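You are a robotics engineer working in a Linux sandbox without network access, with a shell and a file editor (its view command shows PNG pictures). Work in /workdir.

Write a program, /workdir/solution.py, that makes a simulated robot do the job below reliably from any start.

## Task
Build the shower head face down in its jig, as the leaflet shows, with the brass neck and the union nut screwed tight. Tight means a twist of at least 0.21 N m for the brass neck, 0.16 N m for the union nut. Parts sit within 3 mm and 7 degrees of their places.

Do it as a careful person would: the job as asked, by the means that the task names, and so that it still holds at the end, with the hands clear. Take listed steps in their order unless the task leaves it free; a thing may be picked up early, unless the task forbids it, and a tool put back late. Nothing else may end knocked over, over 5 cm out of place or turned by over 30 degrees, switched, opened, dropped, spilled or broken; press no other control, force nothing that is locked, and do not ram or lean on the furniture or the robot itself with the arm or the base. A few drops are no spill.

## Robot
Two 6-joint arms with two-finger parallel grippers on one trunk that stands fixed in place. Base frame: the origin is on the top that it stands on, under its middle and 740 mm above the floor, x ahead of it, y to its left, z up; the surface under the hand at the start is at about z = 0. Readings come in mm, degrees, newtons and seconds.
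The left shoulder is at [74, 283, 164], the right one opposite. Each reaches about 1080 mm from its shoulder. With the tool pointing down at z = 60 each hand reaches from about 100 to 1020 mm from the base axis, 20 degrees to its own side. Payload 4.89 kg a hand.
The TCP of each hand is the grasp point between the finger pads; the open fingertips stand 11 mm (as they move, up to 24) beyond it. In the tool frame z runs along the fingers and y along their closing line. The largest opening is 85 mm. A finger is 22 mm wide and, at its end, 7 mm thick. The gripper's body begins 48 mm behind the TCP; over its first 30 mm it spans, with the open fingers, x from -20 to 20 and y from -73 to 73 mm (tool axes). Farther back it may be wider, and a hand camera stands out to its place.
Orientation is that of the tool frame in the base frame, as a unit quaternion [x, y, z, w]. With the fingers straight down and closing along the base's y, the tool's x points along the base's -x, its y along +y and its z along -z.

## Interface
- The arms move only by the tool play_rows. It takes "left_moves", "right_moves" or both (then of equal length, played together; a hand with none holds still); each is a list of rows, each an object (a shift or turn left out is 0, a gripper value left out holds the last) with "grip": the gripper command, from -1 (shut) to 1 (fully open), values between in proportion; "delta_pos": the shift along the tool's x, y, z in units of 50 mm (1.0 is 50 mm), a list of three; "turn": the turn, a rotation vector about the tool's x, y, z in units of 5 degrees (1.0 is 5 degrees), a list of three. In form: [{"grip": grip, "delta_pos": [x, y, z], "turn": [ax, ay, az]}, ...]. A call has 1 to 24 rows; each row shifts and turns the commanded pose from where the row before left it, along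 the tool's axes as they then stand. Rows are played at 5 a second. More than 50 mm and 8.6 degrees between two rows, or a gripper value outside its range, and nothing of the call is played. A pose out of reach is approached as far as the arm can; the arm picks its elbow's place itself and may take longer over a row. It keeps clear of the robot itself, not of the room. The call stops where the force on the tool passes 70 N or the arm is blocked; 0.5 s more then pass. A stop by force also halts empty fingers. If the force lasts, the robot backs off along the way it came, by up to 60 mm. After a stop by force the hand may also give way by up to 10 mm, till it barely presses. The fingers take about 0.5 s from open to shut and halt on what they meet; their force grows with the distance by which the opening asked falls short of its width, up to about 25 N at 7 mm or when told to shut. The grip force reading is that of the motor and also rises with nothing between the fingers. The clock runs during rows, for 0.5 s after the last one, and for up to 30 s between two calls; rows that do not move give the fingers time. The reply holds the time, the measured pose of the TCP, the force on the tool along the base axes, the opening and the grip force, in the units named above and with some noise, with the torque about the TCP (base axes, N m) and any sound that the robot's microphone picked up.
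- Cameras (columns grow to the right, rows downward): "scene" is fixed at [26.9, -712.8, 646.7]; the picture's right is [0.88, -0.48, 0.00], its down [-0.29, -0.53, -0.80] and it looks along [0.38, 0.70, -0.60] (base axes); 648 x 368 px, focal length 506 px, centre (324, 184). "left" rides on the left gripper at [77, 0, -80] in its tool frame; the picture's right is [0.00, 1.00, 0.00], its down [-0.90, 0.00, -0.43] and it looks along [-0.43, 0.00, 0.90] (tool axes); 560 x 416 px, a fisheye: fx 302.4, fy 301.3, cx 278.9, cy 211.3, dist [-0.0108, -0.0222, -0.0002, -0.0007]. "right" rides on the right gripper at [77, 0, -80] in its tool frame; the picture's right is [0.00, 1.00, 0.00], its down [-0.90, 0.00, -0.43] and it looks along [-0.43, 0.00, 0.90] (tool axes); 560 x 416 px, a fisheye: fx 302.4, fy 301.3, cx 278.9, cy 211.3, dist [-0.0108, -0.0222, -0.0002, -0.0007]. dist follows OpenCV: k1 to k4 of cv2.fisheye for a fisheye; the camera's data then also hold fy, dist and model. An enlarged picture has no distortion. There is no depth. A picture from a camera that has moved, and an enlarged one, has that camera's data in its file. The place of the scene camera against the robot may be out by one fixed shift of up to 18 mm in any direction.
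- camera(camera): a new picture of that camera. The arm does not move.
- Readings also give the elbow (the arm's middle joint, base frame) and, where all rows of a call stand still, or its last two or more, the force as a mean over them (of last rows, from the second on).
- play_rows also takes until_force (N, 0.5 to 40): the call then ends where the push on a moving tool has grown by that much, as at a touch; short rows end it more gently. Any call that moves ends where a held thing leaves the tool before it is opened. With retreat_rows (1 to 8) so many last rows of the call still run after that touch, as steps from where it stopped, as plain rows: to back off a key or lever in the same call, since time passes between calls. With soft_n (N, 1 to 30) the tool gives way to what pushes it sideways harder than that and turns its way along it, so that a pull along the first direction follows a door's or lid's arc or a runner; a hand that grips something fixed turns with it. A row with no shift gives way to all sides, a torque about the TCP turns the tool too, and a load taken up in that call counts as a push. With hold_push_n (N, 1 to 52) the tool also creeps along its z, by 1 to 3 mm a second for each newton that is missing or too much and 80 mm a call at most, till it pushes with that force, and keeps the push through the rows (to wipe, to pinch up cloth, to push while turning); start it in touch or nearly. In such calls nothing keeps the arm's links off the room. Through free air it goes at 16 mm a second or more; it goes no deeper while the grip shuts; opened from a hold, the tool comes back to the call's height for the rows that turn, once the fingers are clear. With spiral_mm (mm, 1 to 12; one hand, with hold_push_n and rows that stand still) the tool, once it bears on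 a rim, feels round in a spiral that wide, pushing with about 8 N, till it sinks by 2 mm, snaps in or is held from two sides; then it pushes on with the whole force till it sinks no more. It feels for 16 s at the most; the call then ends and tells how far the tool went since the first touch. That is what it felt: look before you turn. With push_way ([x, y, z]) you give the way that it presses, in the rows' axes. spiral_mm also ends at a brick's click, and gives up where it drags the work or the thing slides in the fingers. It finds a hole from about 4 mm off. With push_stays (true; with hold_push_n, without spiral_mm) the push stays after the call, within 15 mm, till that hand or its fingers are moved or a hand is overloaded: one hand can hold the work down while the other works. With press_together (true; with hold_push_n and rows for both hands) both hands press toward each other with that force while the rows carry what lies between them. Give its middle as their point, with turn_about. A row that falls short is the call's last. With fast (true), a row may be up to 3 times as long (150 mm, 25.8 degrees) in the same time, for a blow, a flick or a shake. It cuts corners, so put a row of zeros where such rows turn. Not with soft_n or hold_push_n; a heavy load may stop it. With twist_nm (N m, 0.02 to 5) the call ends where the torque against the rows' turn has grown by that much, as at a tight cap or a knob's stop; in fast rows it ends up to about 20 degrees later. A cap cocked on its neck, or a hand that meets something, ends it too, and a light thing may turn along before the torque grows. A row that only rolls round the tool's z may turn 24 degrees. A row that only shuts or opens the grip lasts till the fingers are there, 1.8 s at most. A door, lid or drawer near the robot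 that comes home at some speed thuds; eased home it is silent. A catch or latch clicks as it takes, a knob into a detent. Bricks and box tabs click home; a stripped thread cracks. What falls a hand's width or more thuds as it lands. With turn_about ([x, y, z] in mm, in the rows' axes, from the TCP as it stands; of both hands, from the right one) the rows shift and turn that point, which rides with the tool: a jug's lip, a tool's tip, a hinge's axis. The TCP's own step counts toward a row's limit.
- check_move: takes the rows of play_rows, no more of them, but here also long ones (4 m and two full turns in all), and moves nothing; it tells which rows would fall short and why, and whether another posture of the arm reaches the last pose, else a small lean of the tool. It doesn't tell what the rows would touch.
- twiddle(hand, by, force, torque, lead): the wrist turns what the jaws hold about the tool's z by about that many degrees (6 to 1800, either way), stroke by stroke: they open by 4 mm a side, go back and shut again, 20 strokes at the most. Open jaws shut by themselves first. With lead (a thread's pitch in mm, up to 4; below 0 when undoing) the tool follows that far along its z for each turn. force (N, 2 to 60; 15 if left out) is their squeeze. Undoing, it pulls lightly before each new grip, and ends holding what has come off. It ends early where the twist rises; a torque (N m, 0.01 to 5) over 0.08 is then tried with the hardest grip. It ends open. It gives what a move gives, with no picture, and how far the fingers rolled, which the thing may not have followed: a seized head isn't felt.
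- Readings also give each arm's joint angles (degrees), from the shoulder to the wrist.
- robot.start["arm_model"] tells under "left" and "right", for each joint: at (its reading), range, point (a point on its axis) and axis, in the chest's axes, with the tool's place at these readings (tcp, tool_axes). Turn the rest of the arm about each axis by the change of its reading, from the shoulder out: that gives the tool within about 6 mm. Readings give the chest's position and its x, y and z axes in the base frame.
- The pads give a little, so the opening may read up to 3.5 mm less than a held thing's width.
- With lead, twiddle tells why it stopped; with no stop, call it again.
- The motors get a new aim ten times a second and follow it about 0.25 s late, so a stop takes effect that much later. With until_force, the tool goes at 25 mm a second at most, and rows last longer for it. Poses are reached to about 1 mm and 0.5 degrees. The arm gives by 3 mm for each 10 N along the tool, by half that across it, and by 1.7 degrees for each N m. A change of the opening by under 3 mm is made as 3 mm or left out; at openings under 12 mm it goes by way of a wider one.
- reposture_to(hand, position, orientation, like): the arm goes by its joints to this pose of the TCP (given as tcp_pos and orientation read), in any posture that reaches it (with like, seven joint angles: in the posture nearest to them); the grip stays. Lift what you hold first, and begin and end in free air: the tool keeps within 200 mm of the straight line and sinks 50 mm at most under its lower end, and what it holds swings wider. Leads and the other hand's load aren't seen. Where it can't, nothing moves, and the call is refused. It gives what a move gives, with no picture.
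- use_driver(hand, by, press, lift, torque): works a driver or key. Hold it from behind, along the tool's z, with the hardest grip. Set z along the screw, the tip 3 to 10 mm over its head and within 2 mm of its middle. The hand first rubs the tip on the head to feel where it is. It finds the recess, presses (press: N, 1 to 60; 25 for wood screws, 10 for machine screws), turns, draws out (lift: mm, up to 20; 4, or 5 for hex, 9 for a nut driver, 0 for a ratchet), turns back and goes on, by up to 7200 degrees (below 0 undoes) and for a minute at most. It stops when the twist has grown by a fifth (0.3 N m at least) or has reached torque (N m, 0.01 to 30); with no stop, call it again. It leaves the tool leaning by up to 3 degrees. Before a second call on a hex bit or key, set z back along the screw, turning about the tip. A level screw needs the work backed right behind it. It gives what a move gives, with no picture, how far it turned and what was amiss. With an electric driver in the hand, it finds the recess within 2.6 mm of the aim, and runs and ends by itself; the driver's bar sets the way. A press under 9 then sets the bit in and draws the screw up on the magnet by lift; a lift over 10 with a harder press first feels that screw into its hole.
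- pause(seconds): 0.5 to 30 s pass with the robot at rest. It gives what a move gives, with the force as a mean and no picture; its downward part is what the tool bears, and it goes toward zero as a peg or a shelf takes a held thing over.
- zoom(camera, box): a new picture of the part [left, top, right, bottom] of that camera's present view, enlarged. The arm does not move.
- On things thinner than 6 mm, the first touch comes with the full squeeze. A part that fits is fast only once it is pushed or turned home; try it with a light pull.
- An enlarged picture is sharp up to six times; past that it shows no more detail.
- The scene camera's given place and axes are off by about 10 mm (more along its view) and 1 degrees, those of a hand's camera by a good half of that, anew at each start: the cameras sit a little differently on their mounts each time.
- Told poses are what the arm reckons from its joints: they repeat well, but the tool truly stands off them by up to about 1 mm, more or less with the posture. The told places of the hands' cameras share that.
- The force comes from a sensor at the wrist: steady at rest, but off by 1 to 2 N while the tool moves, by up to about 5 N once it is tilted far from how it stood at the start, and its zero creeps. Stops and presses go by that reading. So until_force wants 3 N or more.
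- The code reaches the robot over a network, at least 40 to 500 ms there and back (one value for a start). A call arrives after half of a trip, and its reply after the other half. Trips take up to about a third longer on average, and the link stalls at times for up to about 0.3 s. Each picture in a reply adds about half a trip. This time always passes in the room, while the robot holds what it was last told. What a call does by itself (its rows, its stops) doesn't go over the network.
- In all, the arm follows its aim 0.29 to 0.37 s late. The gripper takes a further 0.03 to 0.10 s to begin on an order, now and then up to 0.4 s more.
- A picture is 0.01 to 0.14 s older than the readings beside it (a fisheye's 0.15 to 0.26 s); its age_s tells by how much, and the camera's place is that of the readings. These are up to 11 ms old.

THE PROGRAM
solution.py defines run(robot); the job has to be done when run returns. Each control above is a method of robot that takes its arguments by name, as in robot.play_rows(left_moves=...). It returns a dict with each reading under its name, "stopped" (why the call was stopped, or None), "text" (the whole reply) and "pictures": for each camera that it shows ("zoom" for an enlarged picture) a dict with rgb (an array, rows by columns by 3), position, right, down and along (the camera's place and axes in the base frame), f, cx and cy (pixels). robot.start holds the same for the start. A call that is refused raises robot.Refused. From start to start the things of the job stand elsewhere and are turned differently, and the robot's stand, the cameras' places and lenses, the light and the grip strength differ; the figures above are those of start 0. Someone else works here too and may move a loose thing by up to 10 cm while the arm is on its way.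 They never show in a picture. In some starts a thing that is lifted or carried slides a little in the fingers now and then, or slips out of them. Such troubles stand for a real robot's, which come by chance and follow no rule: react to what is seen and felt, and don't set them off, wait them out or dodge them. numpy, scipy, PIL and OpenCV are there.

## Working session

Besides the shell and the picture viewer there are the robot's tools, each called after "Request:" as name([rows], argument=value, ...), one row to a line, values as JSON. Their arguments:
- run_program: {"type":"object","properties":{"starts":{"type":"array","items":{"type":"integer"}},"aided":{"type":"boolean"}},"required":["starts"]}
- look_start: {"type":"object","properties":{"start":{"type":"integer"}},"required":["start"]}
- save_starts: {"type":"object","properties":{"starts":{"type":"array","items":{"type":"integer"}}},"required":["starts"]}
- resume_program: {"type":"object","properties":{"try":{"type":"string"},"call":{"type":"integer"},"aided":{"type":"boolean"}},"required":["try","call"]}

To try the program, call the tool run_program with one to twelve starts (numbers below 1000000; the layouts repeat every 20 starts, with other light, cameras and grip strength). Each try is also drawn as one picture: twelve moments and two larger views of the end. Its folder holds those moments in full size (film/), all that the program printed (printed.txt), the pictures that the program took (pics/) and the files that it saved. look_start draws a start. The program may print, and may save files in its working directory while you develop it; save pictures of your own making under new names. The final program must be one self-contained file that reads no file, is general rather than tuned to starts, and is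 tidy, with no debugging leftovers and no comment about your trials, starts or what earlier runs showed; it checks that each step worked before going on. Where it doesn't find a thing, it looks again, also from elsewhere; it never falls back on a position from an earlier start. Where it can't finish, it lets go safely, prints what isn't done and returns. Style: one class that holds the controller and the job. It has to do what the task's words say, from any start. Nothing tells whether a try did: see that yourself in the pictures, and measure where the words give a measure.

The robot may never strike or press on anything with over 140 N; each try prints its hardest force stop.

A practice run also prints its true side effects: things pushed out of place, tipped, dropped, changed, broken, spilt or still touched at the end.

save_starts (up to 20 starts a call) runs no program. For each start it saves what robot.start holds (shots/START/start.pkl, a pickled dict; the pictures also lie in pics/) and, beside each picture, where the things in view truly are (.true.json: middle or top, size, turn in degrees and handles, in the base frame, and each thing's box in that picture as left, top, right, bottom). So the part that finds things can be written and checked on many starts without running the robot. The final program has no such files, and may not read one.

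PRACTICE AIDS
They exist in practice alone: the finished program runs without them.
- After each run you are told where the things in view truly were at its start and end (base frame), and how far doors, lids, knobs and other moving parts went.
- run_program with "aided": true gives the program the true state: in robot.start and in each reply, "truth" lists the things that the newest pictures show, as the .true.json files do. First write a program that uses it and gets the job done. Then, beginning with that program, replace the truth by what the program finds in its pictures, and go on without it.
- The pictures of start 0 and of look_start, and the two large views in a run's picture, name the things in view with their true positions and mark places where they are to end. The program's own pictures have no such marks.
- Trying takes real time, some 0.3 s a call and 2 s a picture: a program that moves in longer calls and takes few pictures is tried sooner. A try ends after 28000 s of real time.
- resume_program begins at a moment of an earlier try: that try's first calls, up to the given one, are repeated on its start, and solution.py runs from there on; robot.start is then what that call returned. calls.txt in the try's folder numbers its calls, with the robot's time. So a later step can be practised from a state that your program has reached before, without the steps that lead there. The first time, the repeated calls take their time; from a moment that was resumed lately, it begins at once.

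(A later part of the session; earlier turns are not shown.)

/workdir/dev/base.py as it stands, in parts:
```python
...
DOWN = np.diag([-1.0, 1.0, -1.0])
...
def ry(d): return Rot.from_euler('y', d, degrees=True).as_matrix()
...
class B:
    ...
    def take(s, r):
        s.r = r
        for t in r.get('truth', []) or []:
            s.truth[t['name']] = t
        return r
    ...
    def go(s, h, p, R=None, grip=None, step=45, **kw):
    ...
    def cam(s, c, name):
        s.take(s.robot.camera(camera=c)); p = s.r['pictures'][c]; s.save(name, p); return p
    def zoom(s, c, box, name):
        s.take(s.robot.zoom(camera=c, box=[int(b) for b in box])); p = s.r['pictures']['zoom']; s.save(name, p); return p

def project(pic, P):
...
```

View /workdir/runs/003_start0/leaf.png

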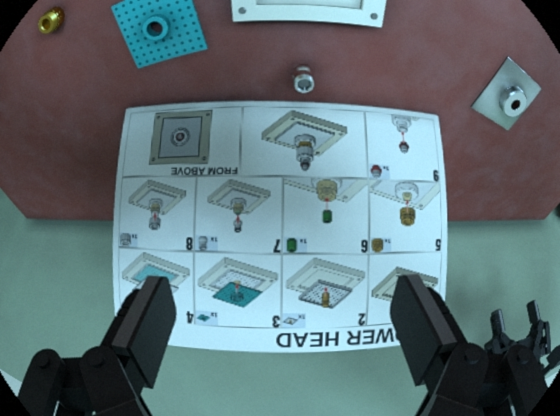

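```bash
cd /workdir; cat > dev/mont.py <<'EOF'
import sys, cv2, numpy as np, os
def mont(files, out, cols=3, size=None, rot=False, label=True):
    ims=[]
    for f in files:
        im = cv2.imread(f) if isinstance(f,str) else f.copy()
        if rot: im = im[::-1, ::-1].copy()
        if size: 
            k=size/max(im.shape[:2]); im=cv2.resize(im,None,fx=k,fy=k,interpolation=cv2.INTER_AREA if k<1 else cv2.INTER_CUBIC)
        if label and isinstance(f,str): cv2.putText(im,os.path.basename(f)[:-4],(4,16),0,0.5,(0,255,255),1)
        ims.append(im)
    H=max(i.shape[0] for i in ims); W=max(i.shape[1] for i in ims)
    rows=(len(ims)+cols-1)//cols
    M=np.zeros((H*rows,W*cols,3),np.uint8)
    for k,im in enumerate(ims):
        M[k//cols*H:k//cols*H+im.shape[0], k%cols*W:k%cols*W+im.shape[1]]=im
    cv2.imwrite(out,M)
if __name__=='__main__':
    mont(sys.argv[4:], sys.argv[1], int(sys.argv[2]), int(sys.argv[3]) or None)
EOF
python3 -c "
import sys; sys.path.insert(0,'dev')
from mont import mont
mont([f'runs/003_start0/leaf{i}.png' for i in (5,4,3,2,1,0)],'tmp/m.png',2,rot=True)"
```

```text
(no output)
```

View /workdir/tmp/m.png

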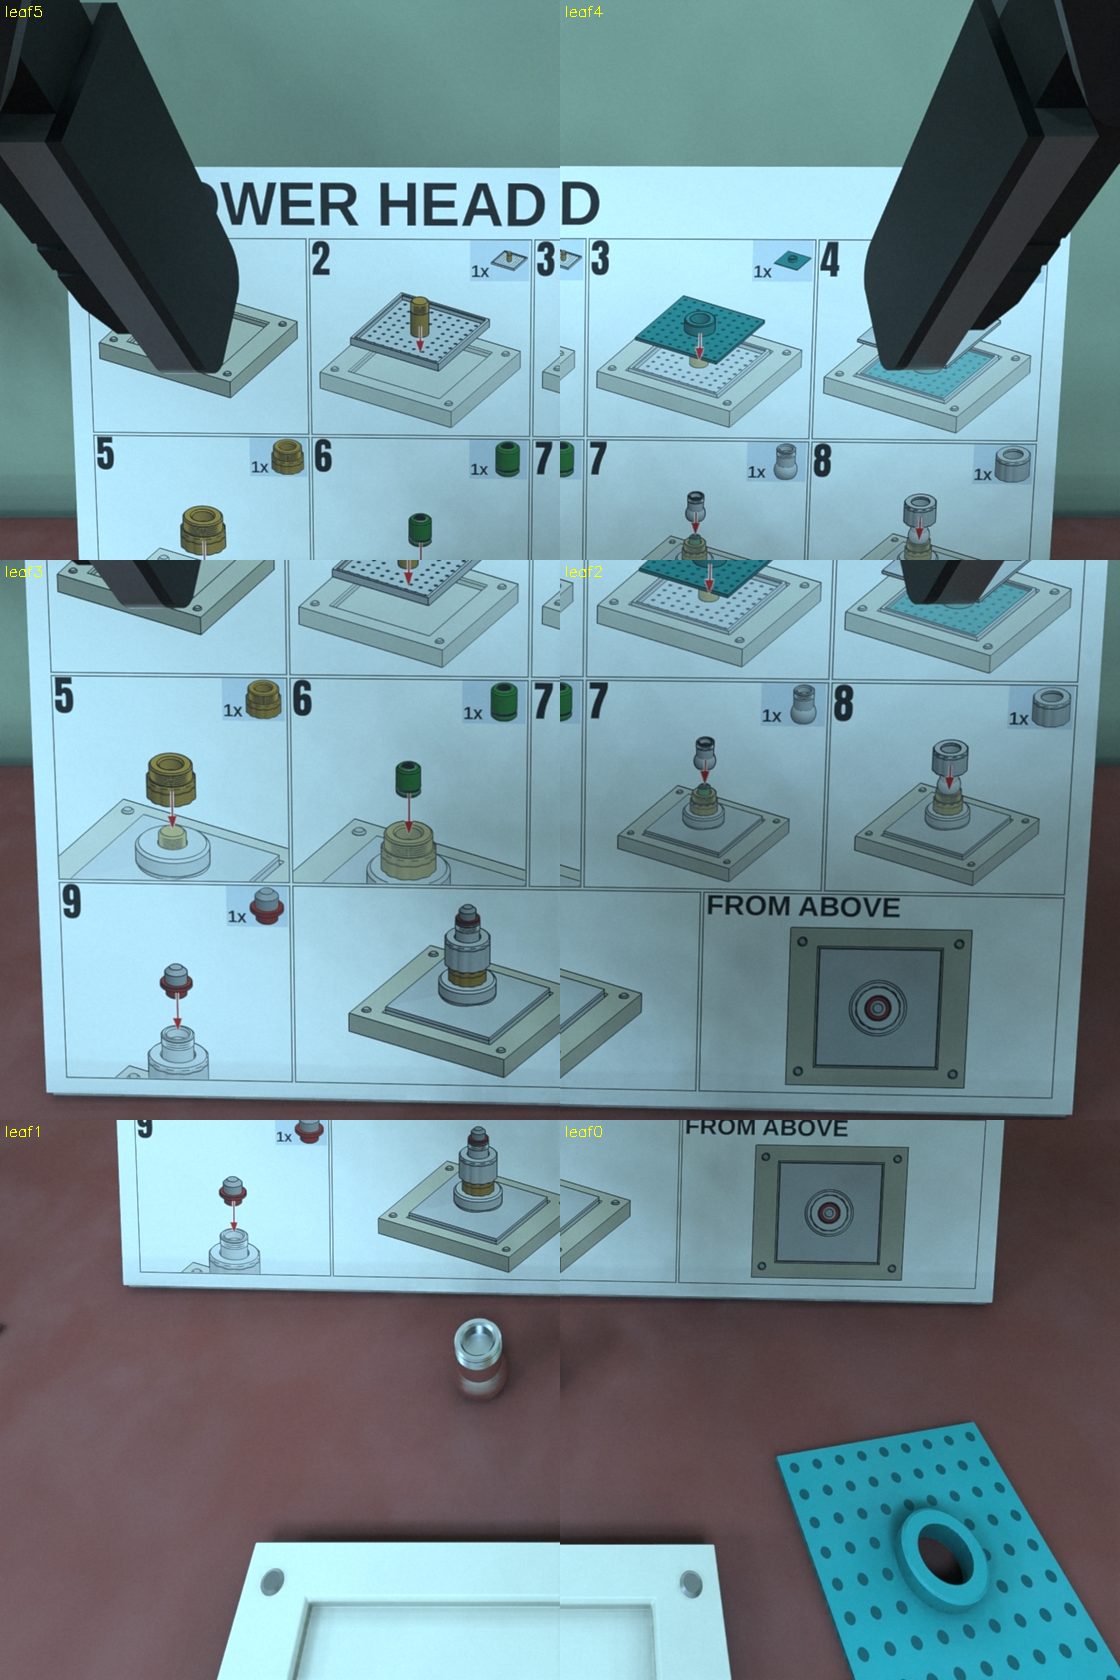

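```bash
cd /workdir; python3 - <<'EOF'
import re
s=open('dev/base.py').read()
s=s.replace("""        s.r = r
        for t in""","""        s.r = {**s.r, 'stopped': None, **r}
        for t in""")
s+='''
def zoom_at(b, cam, pic, P, rad, name):
    c = project(pic, P)
    d = np.linalg.norm(np.asarray(P)-pic['position'])
    w = max(rad/d*pic['f'], 10)
    box = [max(0,c[0]-w), max(0,c[1]-w), min(560,c[0]+w), min(416,c[1]+w)]
    try:
        return b.zoom(cam, box, name)
    except b.robot.Refused as e:
        print('refused', name, box, e)
'''
open('dev/base.py','w').write(s)
EOF
cat > dev/e2.py <<'EOF'
def run(robot):
    b = B(robot)
    T = {k: np.array(v['centre']) for k, v in b.truth.items()}
    b.go('right', [450, -176, 330], DOWN)
    b.go('right', [470, -26, 330], ry(-15) @ DOWN)
    p = b.cam('right', 'leaf')
    b.go('right', [400, -26, 290], ry(-30) @ DOWN)
    p = b.cam('right', 'leaf_b')
    for i,(x,y) in enumerate([(400,215),(325,215),(237,215),(155,215),(400,140),(305,145),(180,138),(325,290),(237,290)]):
        z = b.zoom('right', [x-42,y-42,x+42,y+42], f'leaf{i}')
    print(b.r['text'])
    b.go('right', [320, -60, 250], DOWN)
    p = b.cam('right', 'over')
    for n in ['nozzle mat','inlet strainer','flow limiter','brass neck']:
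        c = T[n]
        b.go('right', [c[0], c[1], 100], DOWN)
        p = b.cam('right', 'v_'+n[:4])
        zoom_at(b, 'right', p, c, 70 if n=='nozzle mat' else 28, 'z_'+n[:4])
    # side views
    b.go('right', [300, -238, 120], DOWN)
    b.go('right', [200, -238, 120], ry(-30) @ DOWN)
    b.go('right', [230, -238, 55], ry(-30) @ DOWN)
    p = b.cam('right', 'side1')
    for n in ['nozzle mat','inlet strainer','flow limiter','brass neck']:
        zoom_at(b, 'right', p, T[n], 70 if n=='nozzle mat' else 28, 's_'+n[:4])
    b.go('right', [230, -238, 150], ry(-30) @ DOWN)
    b.go('right', [400, -3, 150], DOWN)
    b.go('right', [400, -3, 60], DOWN)
    p = b.cam('right', 'side2')
    zoom_at(b, 'right', p, T['swivel ball'], 28, 's_swiv')
    b.go('right', [400, -3, 150], DOWN)
    b.go('right', [320, -20, 120], DOWN)
    p = b.cam('right', 'jig')
    b.go('right', [400, -300, 250], DOWN)
    b.go('left', [460, 346, 260], DOWN)
    for n in ['chrome cover','spray plate','union nut']:
        c = T[n]
        b.go('left', [c[0], c[1], 180], DOWN)
        b.go('left', [c[0], c[1], 100], DOWN)
        p = b.cam('left', 'v_'+n[:4])
        zoom_at(b, 'left', p, c, 75 if n!='union nut' else 28, 'z_'+n[:4])
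        b.go('left', [c[0], c[1], 55], DOWN)
        p = b.cam('left', 'w_'+n[:4])
        zoom_at(b, 'left', p, c, 35, 's_'+n[:4])
        b.go('left', [c[0], c[1], 180], DOWN)
    b.cam('scene', 'scene')
EOF
cat dev/base.py dev/e2.py > solution.py
```

```text
(no output)
```

Request:
run_program(starts=[0], aided=true)

```text
start 0: the program ran to its end; ended at 43 s after 71 calls; force stops 0; side effects: none; picture: runs/004_start0/film.png
truly, at the start (base frame, mm): spray plate middle [184.0, 130.0, 19.0], turned 105.0 degrees; nozzle mat middle [396.0, -161.0, 7.0], turned 99.0 degrees; chrome cover middle [460.0, 299.0, 11.0], turned 74.0 degrees; flow limiter middle [311.0, -238.0, 9.0], turned 122.0 degrees; swivel ball middle [469.0, -3.0, 17.0], turned 51.0 degrees; inlet strainer middle [281.0, -194.0, 10.0], turned -147.0 degrees; brass neck middle [344.0, -298.0, 12.0], turned 4.0 degrees; union nut middle [149.0, 12.0, 13.0], turned 142.0 degrees; shower head leaflet middle [607.0, -26.0, 133.0], turned -91.0 degrees
truly, at the end (base frame, mm): spray plate middle [184.0, 130.0, 19.0], turned 105.0 degrees; nozzle mat middle [396.0, -161.0, 7.0], turned 99.0 degrees; chrome cover middle [460.0, 299.0, 11.0], turned 74.0 degrees; flow limiter middle [311.0, -238.0, 9.0], turned 122.0 degrees; swivel ball middle [469.0, -3.0, 17.0], turned 51.0 degrees; inlet strainer middle [281.0, -194.0, 10.0], turned -147.0 degrees; brass neck middle [344.0, -298.0, 12.0], turned 4.0 degrees; union nut middle [149.0, 12.0, 13.0], turned 142.0 degrees; shower head leaflet middle [607.0, -26.0, 133.0], turned -91.0 degrees
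-47.3, 0.0, 158.3, 130.8, 98.6, 22.7] [1.1, 0.5, 0.8] t 14.7
go right [ 230 -238   55] err [-0.9  0.7 65.3] ang 8.68 [24.1, -47.1, 0.0, 158.2, 130.7, 98.6, 22.7] [1.0, 0.6, 0.7] t 15.5
go right [ 230 -238  150] err [-0.3 -0.5 -0.2] ang 0.26 [29.3, -51.8, 0.0, 158.5, 133.5, 104.0, 26.0] [0.6, 0.4, 1.0] t 17.0
go right [400  -3 150] err [ 0.7 -1.  -1.7] ang 0.38 [36.3, 10.7, 0.0, 108.4, 118.9, 90.0, 36.6] [-0.2, 0.0, -0.1] t 19.2
go right [400  -3  60] err [0.4 0.2 0. ] ang 0.34 [36.4, 18.3, 0.0, 114.2, 132.3, 90.0, 36.2] [0.1, 0.5, 0.1] t 20.3
go right [400  -3 150] err [-0.1 -0.1  1.1] ang 0.38 [36.4, 10.4, 0.0, 108.4, 119.0, 90.0, 36.7] [-0.2, 0.0, -0.3] t 21.7
go right [320 -20 120] err [-0.6 -0.7 -0.9] ang 0.28 [40.7, 4.9, 0.0, 120.4, 125.6, 90.1, 40.5] [0.3, 0.4, -0.1] t 22.8
go right [ 400 -300  250] err [0.8 0.6 1.5] ang 0.43 [-2.5, -20.8, 0.0, 120.8, 100.0, 89.7, -2.7] [-0.6, 0.4, 0.0] t 25.1
go left [460 346 260] err [-0.5  0.1 -0.9] ang 0.00 [-8.7, -13.7, 0.0, 114.8, 101.1, 90.0, -8.8] [0.4, -0.6, 0.2] t 26.9
go left [460. 299. 180.] err [0.2 0.  0.5] ang 0.28 [-1.8, -8.2, 0.0, 122.6, 114.3, 90.2, -1.9] [0.0, 0.1, 0.7] t 28.1
go left [460. 299. 100.] err [ 0.5 -0.7  0.7] ang 0.34 [-1.9, -1.3, 0.0, 130.2, 129.2, 89.8, -2.0] [0.3, -0.1, 0.8] t 29.2
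go left [460. 299.  55.] err [ 0.  -0.3 -0.7] ang 0.38 [-1.8, 4.6, 0.0, 133.4, 137.8, 90.1, -1.4] [0.1, -0.2, 0.7] t 30.4
go left [460. 299. 180.] err [-0.1  0.9  0.9] ang 0.28 [-1.9, -8.5, 0.0, 122.8, 114.6, 90.1, -2.0] [0.2, -0.1, -0.6] t 31.9
go left [184. 130. 180.] err [-1.2 -0.1  0.8] ang 0.23 [41.8, -26.2, 0.0, 134.5, 108.4, 89.9, 41.7] [0.4, 0.2, 0.0] t 34.2
go left [184. 130. 100.] err [0.9 0.1 0.6] ang 0.34 [41.4, -18.5, 0.0, 143.4, 124.5, 89.8, 41.4] [0.5, 0.2, 0.0] t 35.3
go left [184. 130.  55.] err [-0.6  0.2 -0.4] ang 0.26 [41.7, -11.7, 0.0, 148.1, 136.5, 89.9, 41.6] [0.3, 0.2, 0.4] t 36.5
go left [184. 130. 180.] err [-0.1 -0.7 -0.2] ang 0.26 [42.0, -25.7, 0.0, 134.3, 108.5, 90.2, 42.0] [0.0, 0.0, 0.1] t 38.0
go left [149.  12. 180.] err [ 0.  -0.4  0.3] ang 0.47 [59.1, -8.0, 0.0, 122.4, 114.0, 90.1, 59.1] [0.5, 0.0, -0.6] t 39.2
go left [149.  12. 100.] err [ 0.3 -0.5  0.1] ang 0.46 [58.8, -1.3, 0.0, 130.5, 129.6, 89.8, 58.8] [-0.4, 0.1, 0.2] t 40.3
go left [149.  12.  55.] err [0.2 0.2 0.4] ang 0.11 [58.9, 4.4, 0.0, 133.4, 137.7, 90.0, 58.9] [-0.4, -0.2, 0.0] t 41.5
go left [149.  12. 180.] err [ 0.1 -0.4 -0.4] ang 0.00 [59.0, -8.2, 0.0, 122.8, 114.6, 89.9, 59.0] [0.3, 0.2, -0.3] t 43.1
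```

```bash
cd /workdir; R=runs/004_start0; head -30 $R/printed.txt; python3 -c "
import sys; sys.path.insert(0,'dev')
from mont import mont
mont([f'$R/leaf{i}.png' for i in range(9)],'tmp/m.png',3,rot=True)
import glob
mont(sorted(glob.glob('$R/s_*.png')),'tmp/m2.png',3,rot=True)
mont(sorted(glob.glob('$R/z_*.png')),'tmp/m3.png',4,size=450,rot=True)
"
```

```text
go right [ 450 -176  330] err [-0.1  0.2  0. ] ang 0.11 [15.1, -7.0, 0.0, 99.0, 92.1, 90.0, 15.1] [0.1, 0.3, 0.0] t 1.4
go right [470 -26 330] err [ 0.3 -0.2  0.1] ang 0.26 [33.8, 2.9, 0.0, 93.8, 109.1, 98.4, 33.1] [0.2, 0.2, 0.6] t 2.9
go right [400 -26 290] err [-0.8 -0.2  0.2] ang 0.41 [43.5, -4.7, 0.0, 113.5, 131.8, 109.9, 39.1] [1.1, 0.4, 1.4] t 4.1
5.88 times; it has an f, cx and cy of its own
go right [320 -60 250] err [-0.2  0.3  0.3] ang 0.38 [36.5, -7.9, 0.0, 111.6, 104.0, 89.8, 36.6] [-0.3, 0.3, 0.2] t 6.5
go right [ 396. -161.  100.] err [ 0.1 -1.3 -0.4] ang 0.51 [19.3, -0.1, 0.0, 129.1, 128.7, 90.4, 19.3] [0.0, 0.3, 0.3] t 8.3
go right [ 281. -194.  100.] err [ 0.1  0.  -0.5] ang 0.34 [20.7, -18.5, 0.0, 143.7, 125.5, 90.2, 20.8] [0.1, 0.5, 0.4] t 9.7
go right [ 311. -238.  100.] err [ 0.1 -0.2  0.6] ang 0.49 [10.0, -19.8, 0.0, 144.1, 124.0, 89.6, 10.0] [0.1, 0.3, 0.0] t 10.9
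go right [ 344. -298.  100.] err [0.  0.6 0.6] ang 0.20 [-2.4, -20.0, 0.0, 144.3, 124.4, 89.9, -2.5] [-0.2, 0.6, 0.0] t 12.2
go right [ 300 -238  120] err [-0.5 -0.1 -1.1] ang 0.49 [11.1, -24.0, 0.0, 143.3, 119.6, 90.4, 11.1] [0.2, 0.0, -0.3] t 13.4
go right [ 200 -238  120] err [28.9  0.7  0.4] ang 8.44 [24.2, -47.3, 0.0, 158.3, 130.8, 98.6, 22.7] [1.1, 0.5, 0.8] t 14.7
go right [ 230 -238   55] err [-0.9  0.7 65.3] ang 8.68 [24.1, -47.1, 0.0, 158.2, 130.7, 98.6, 22.7] [1.0, 0.6, 0.7] t 15.5
go right [ 230 -238  150] err [-0.3 -0.5 -0.2] ang 0.26 [29.3, -51.8, 0.0, 158.5, 133.5, 104.0, 26.0] [0.6, 0.4, 1.0] t 17.0
go right [400  -3 150] err [ 0.7 -1.  -1.7] ang 0.38 [36.3, 10.7, 0.0, 108.4, 118.9, 90.0, 36.6] [-0.2, 0.0, -0.1] t 19.2
go right [400  -3  60] err [0.4 0.2 0. ] ang 0.34 [36.4, 18.3, 0.0, 114.2, 132.3, 90.0, 36.2] [0.1, 0.5, 0.1] t 20.3
go right [400  -3 150] err [-0.1 -0.1  1.1] ang 0.38 [36.4, 10.4, 0.0, 108.4, 119.0, 90.0, 36.7] [-0.2, 0.0, -0.3] t 21.7
go right [320 -20 120] err [-0.6 -0.7 -0.9] ang 0.28 [40.7, 4.9, 0.0, 120.4, 125.6, 90.1, 40.5] [0.3, 0.4, -0.1] t 22.8
go right [ 400 -300  250] err [0.8 0.6 1.5] ang 0.43 [-2.5, -20.8, 0.0, 120.8, 100.0, 89.7, -2.7] [-0.6, 0.4, 0.0] t 25.1
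go left [460 346 260] err [-0.5  0.1 -0.9] ang 0.00 [-8.7, -13.7, 0.0, 114.8, 101.1, 90.0, -8.8] [0.4, -0.6, 0.2] t 26.9
go left [460. 299. 180.] err [0.2 0.  0.5] ang 0.28 [-1.8, -8.2, 0.0, 122.6, 114.3, 90.2, -1.9] [0.0, 0.1, 0.7] t 28.1
go left [460. 299. 100.] err [ 0.5 -0.7  0.7] ang 0.34 [-1.9, -1.3, 0.0, 130.2, 129.2, 89.8, -2.0] [0.3, -0.1, 0.8] t 29.2
go left [460. 299.  55.] err [ 0.  -0.3 -0.7] ang 0.38 [-1.8, 4.6, 0.0, 133.4, 137.8, 90.1, -1.4] [0.1, -0.2, 0.7] t 30.4
go left [460. 299. 180.] err [-0.1  0.9  0.9] ang 0.28 [-1.9, -8.5, 0.0, 122.8, 114.6, 90.1, -2.0] [0.2, -0.1, -0.6] t 31.9
go left [184. 130. 180.] err [-1.2 -0.1  0.8] ang 0.23 [41.8, -26.2, 0.0, 134.5, 108.4, 89.9, 41.7] [0.4, 0.2, 0.0] t 34.2
go left [184. 130. 100.] err [0.9 0.1 0.6] ang 0.34 [41.4, -18.5, 0.0, 143.4, 124.5, 89.8, 41.4] [0.5, 0.2, 0.0] t 35.3
go left [184. 130.  55.] err [-0.6  0.2 -0.4] ang 0.26 [41.7, -11.7, 0.0, 148.1, 136.5, 89.9, 41.6] [0.3, 0.2, 0.4] t 36.5
go left [184. 130. 180.] err [-0.1 -0.7 -0.2] ang 0.26 [42.0, -25.7, 0.0, 134.3, 108.5, 90.2, 42.0] [0.0, 0.0, 0.1] t 38.0
go left [149.  12. 180.] err [ 0.  -0.4  0.3] ang 0.47 [59.1, -8.0, 0.0, 122.4, 114.0, 90.1, 59.1] [0.5, 0.0, -0.6] t 39.2
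go left [149.  12. 100.] err [ 0.3 -0.5  0.1] ang 0.46 [58.8, -1.3, 0.0, 130.5, 129.6, 89.8, 58.8] [-0.4, 0.1, 0.2] t 40.3
go left [149.  12.  55.] err [0.2 0.2 0.4] ang 0.11 [58.9, 4.4, 0.0, 133.4, 137.7, 90.0, 58.9] [-0.4, -0.2, 0.0] t 41.5
```

View /workdir/tmp/m.png

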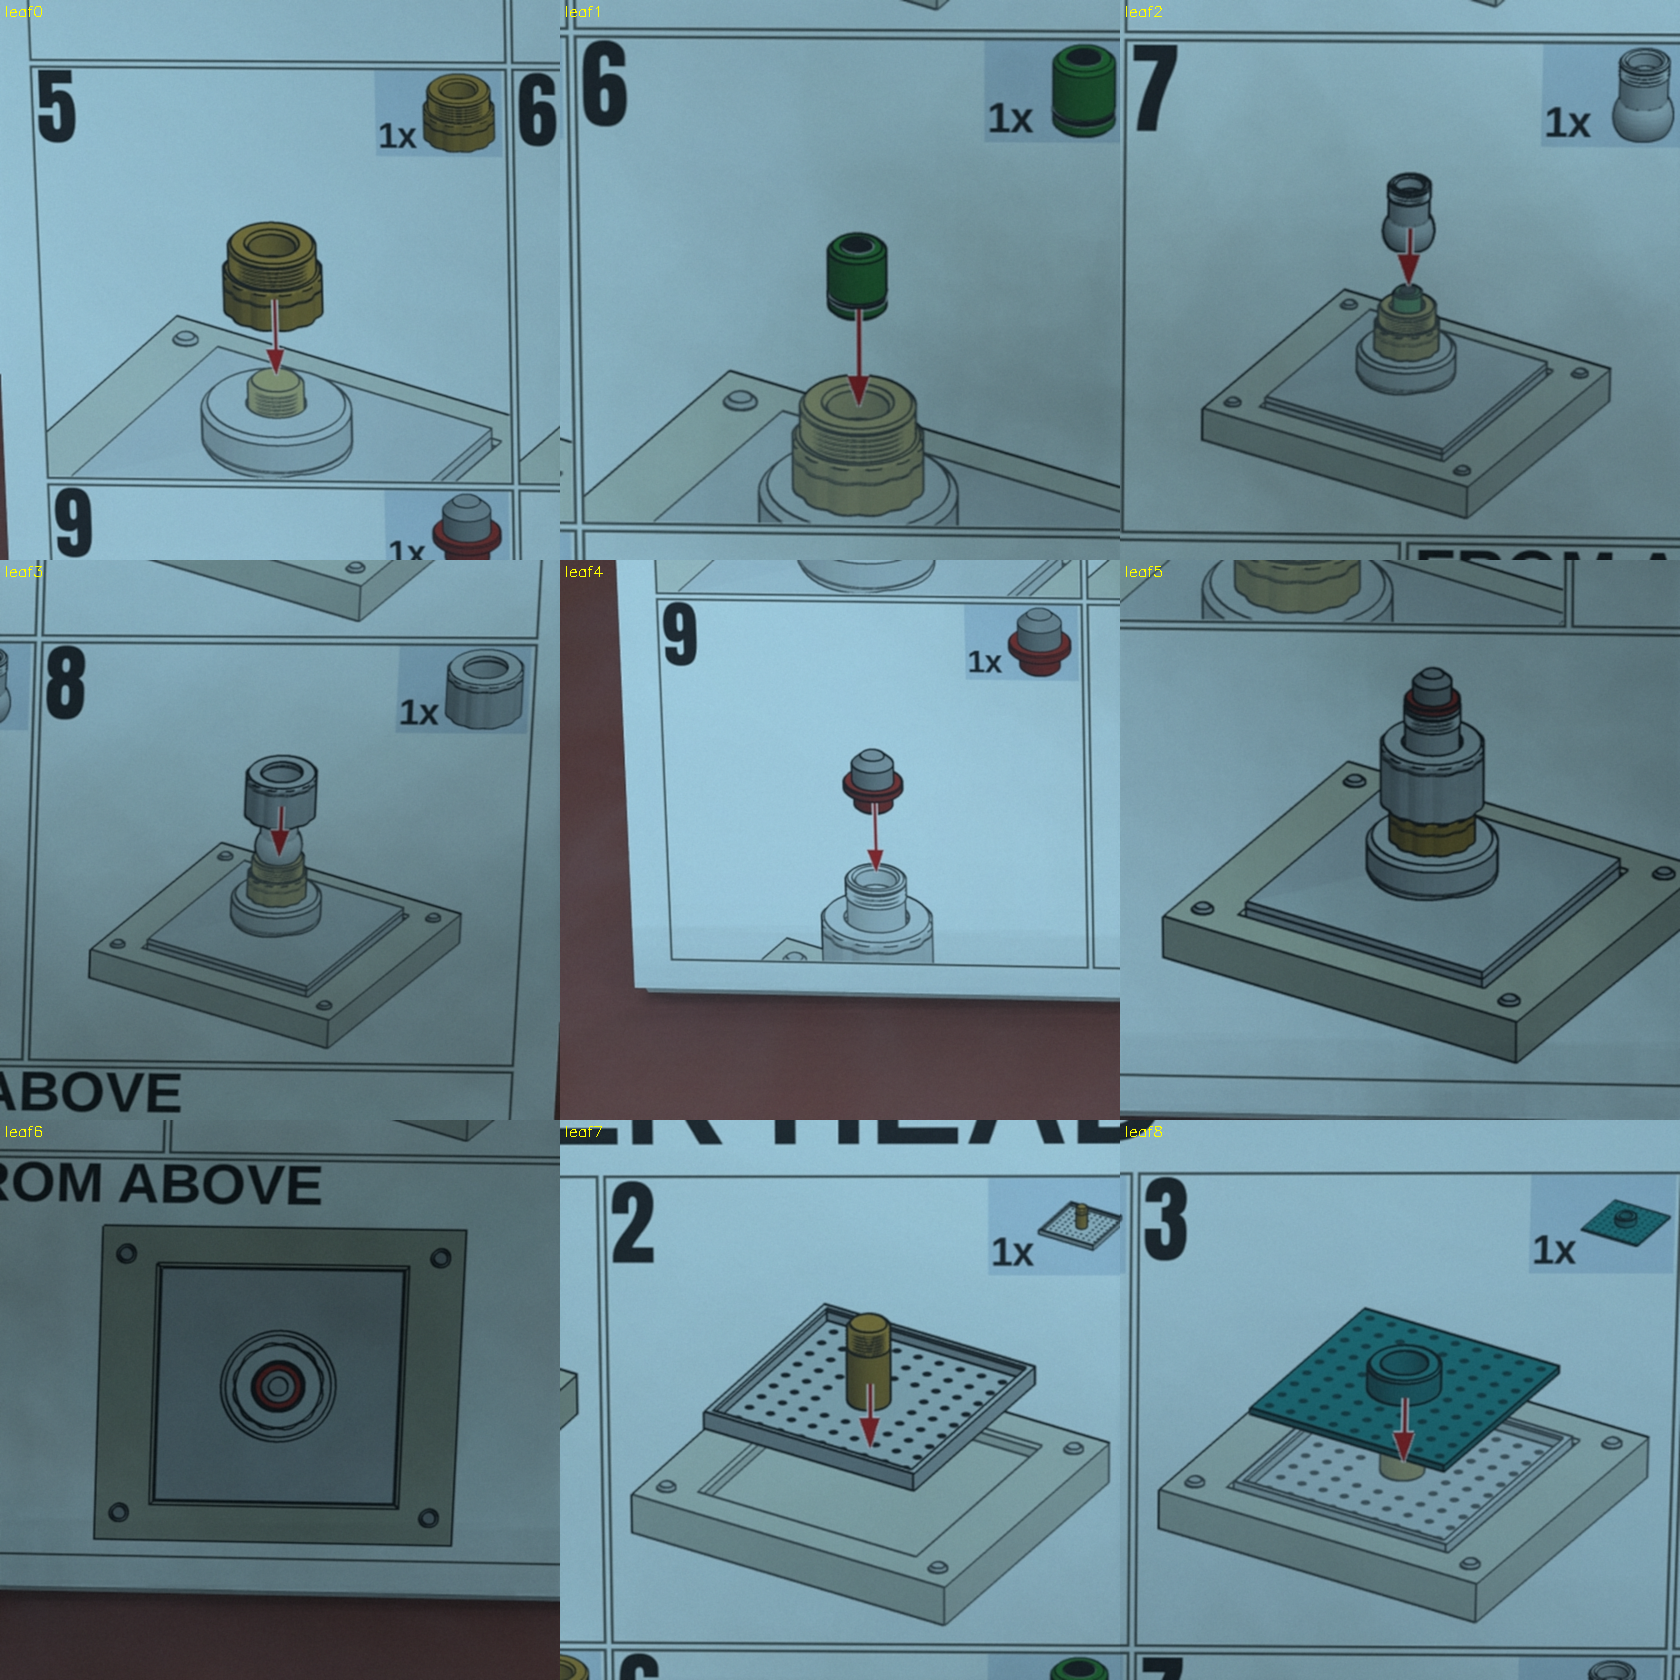

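View /workdir/tmp/m2.png

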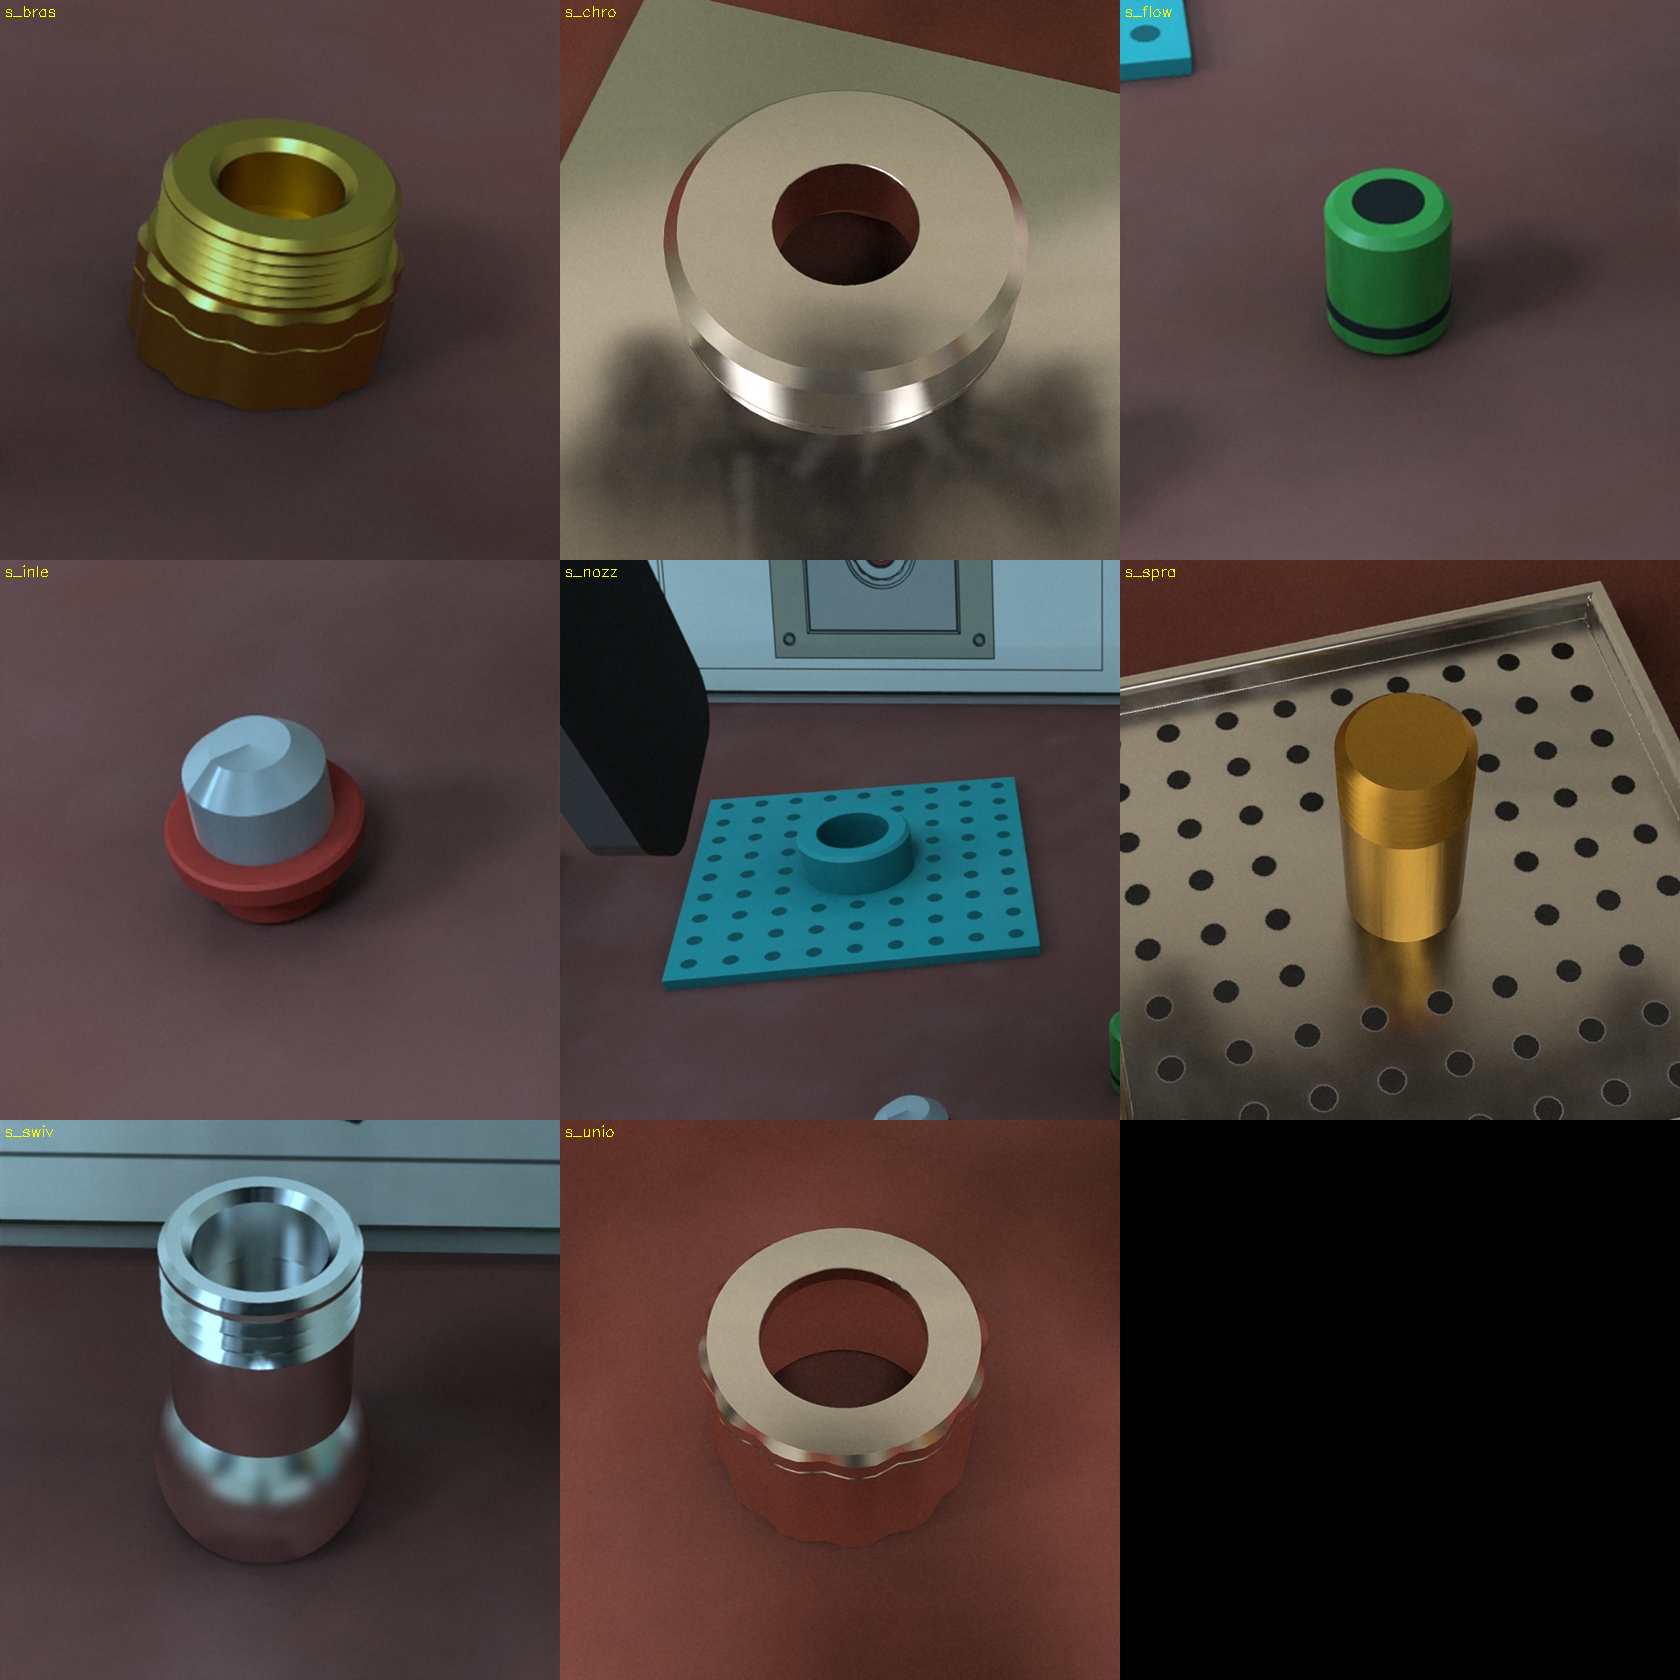

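View /workdir/tmp/m3.png

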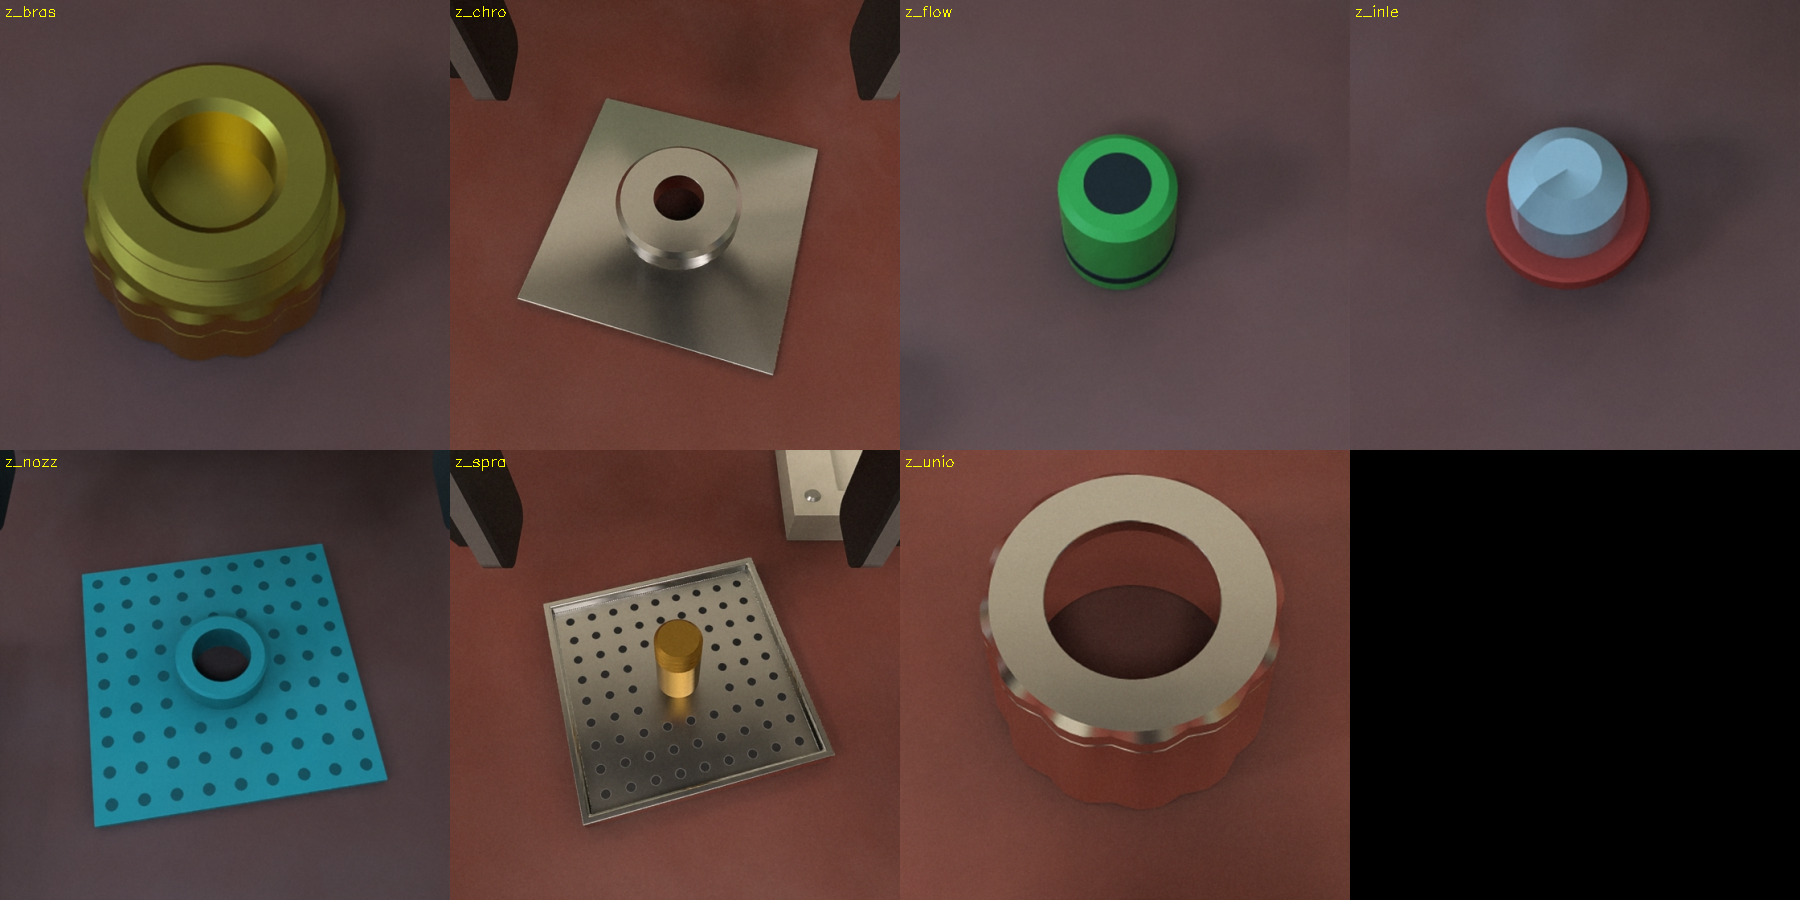

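```bash
cd /workdir; R=runs/004_start0; python3 dev/mont.py tmp/m.png 3 0 $R/over.png $R/jig.png $R/v_chro.png $R/w_chro.png $R/v_unio.png $R/v_flow.png
```

```text
(no output)
```

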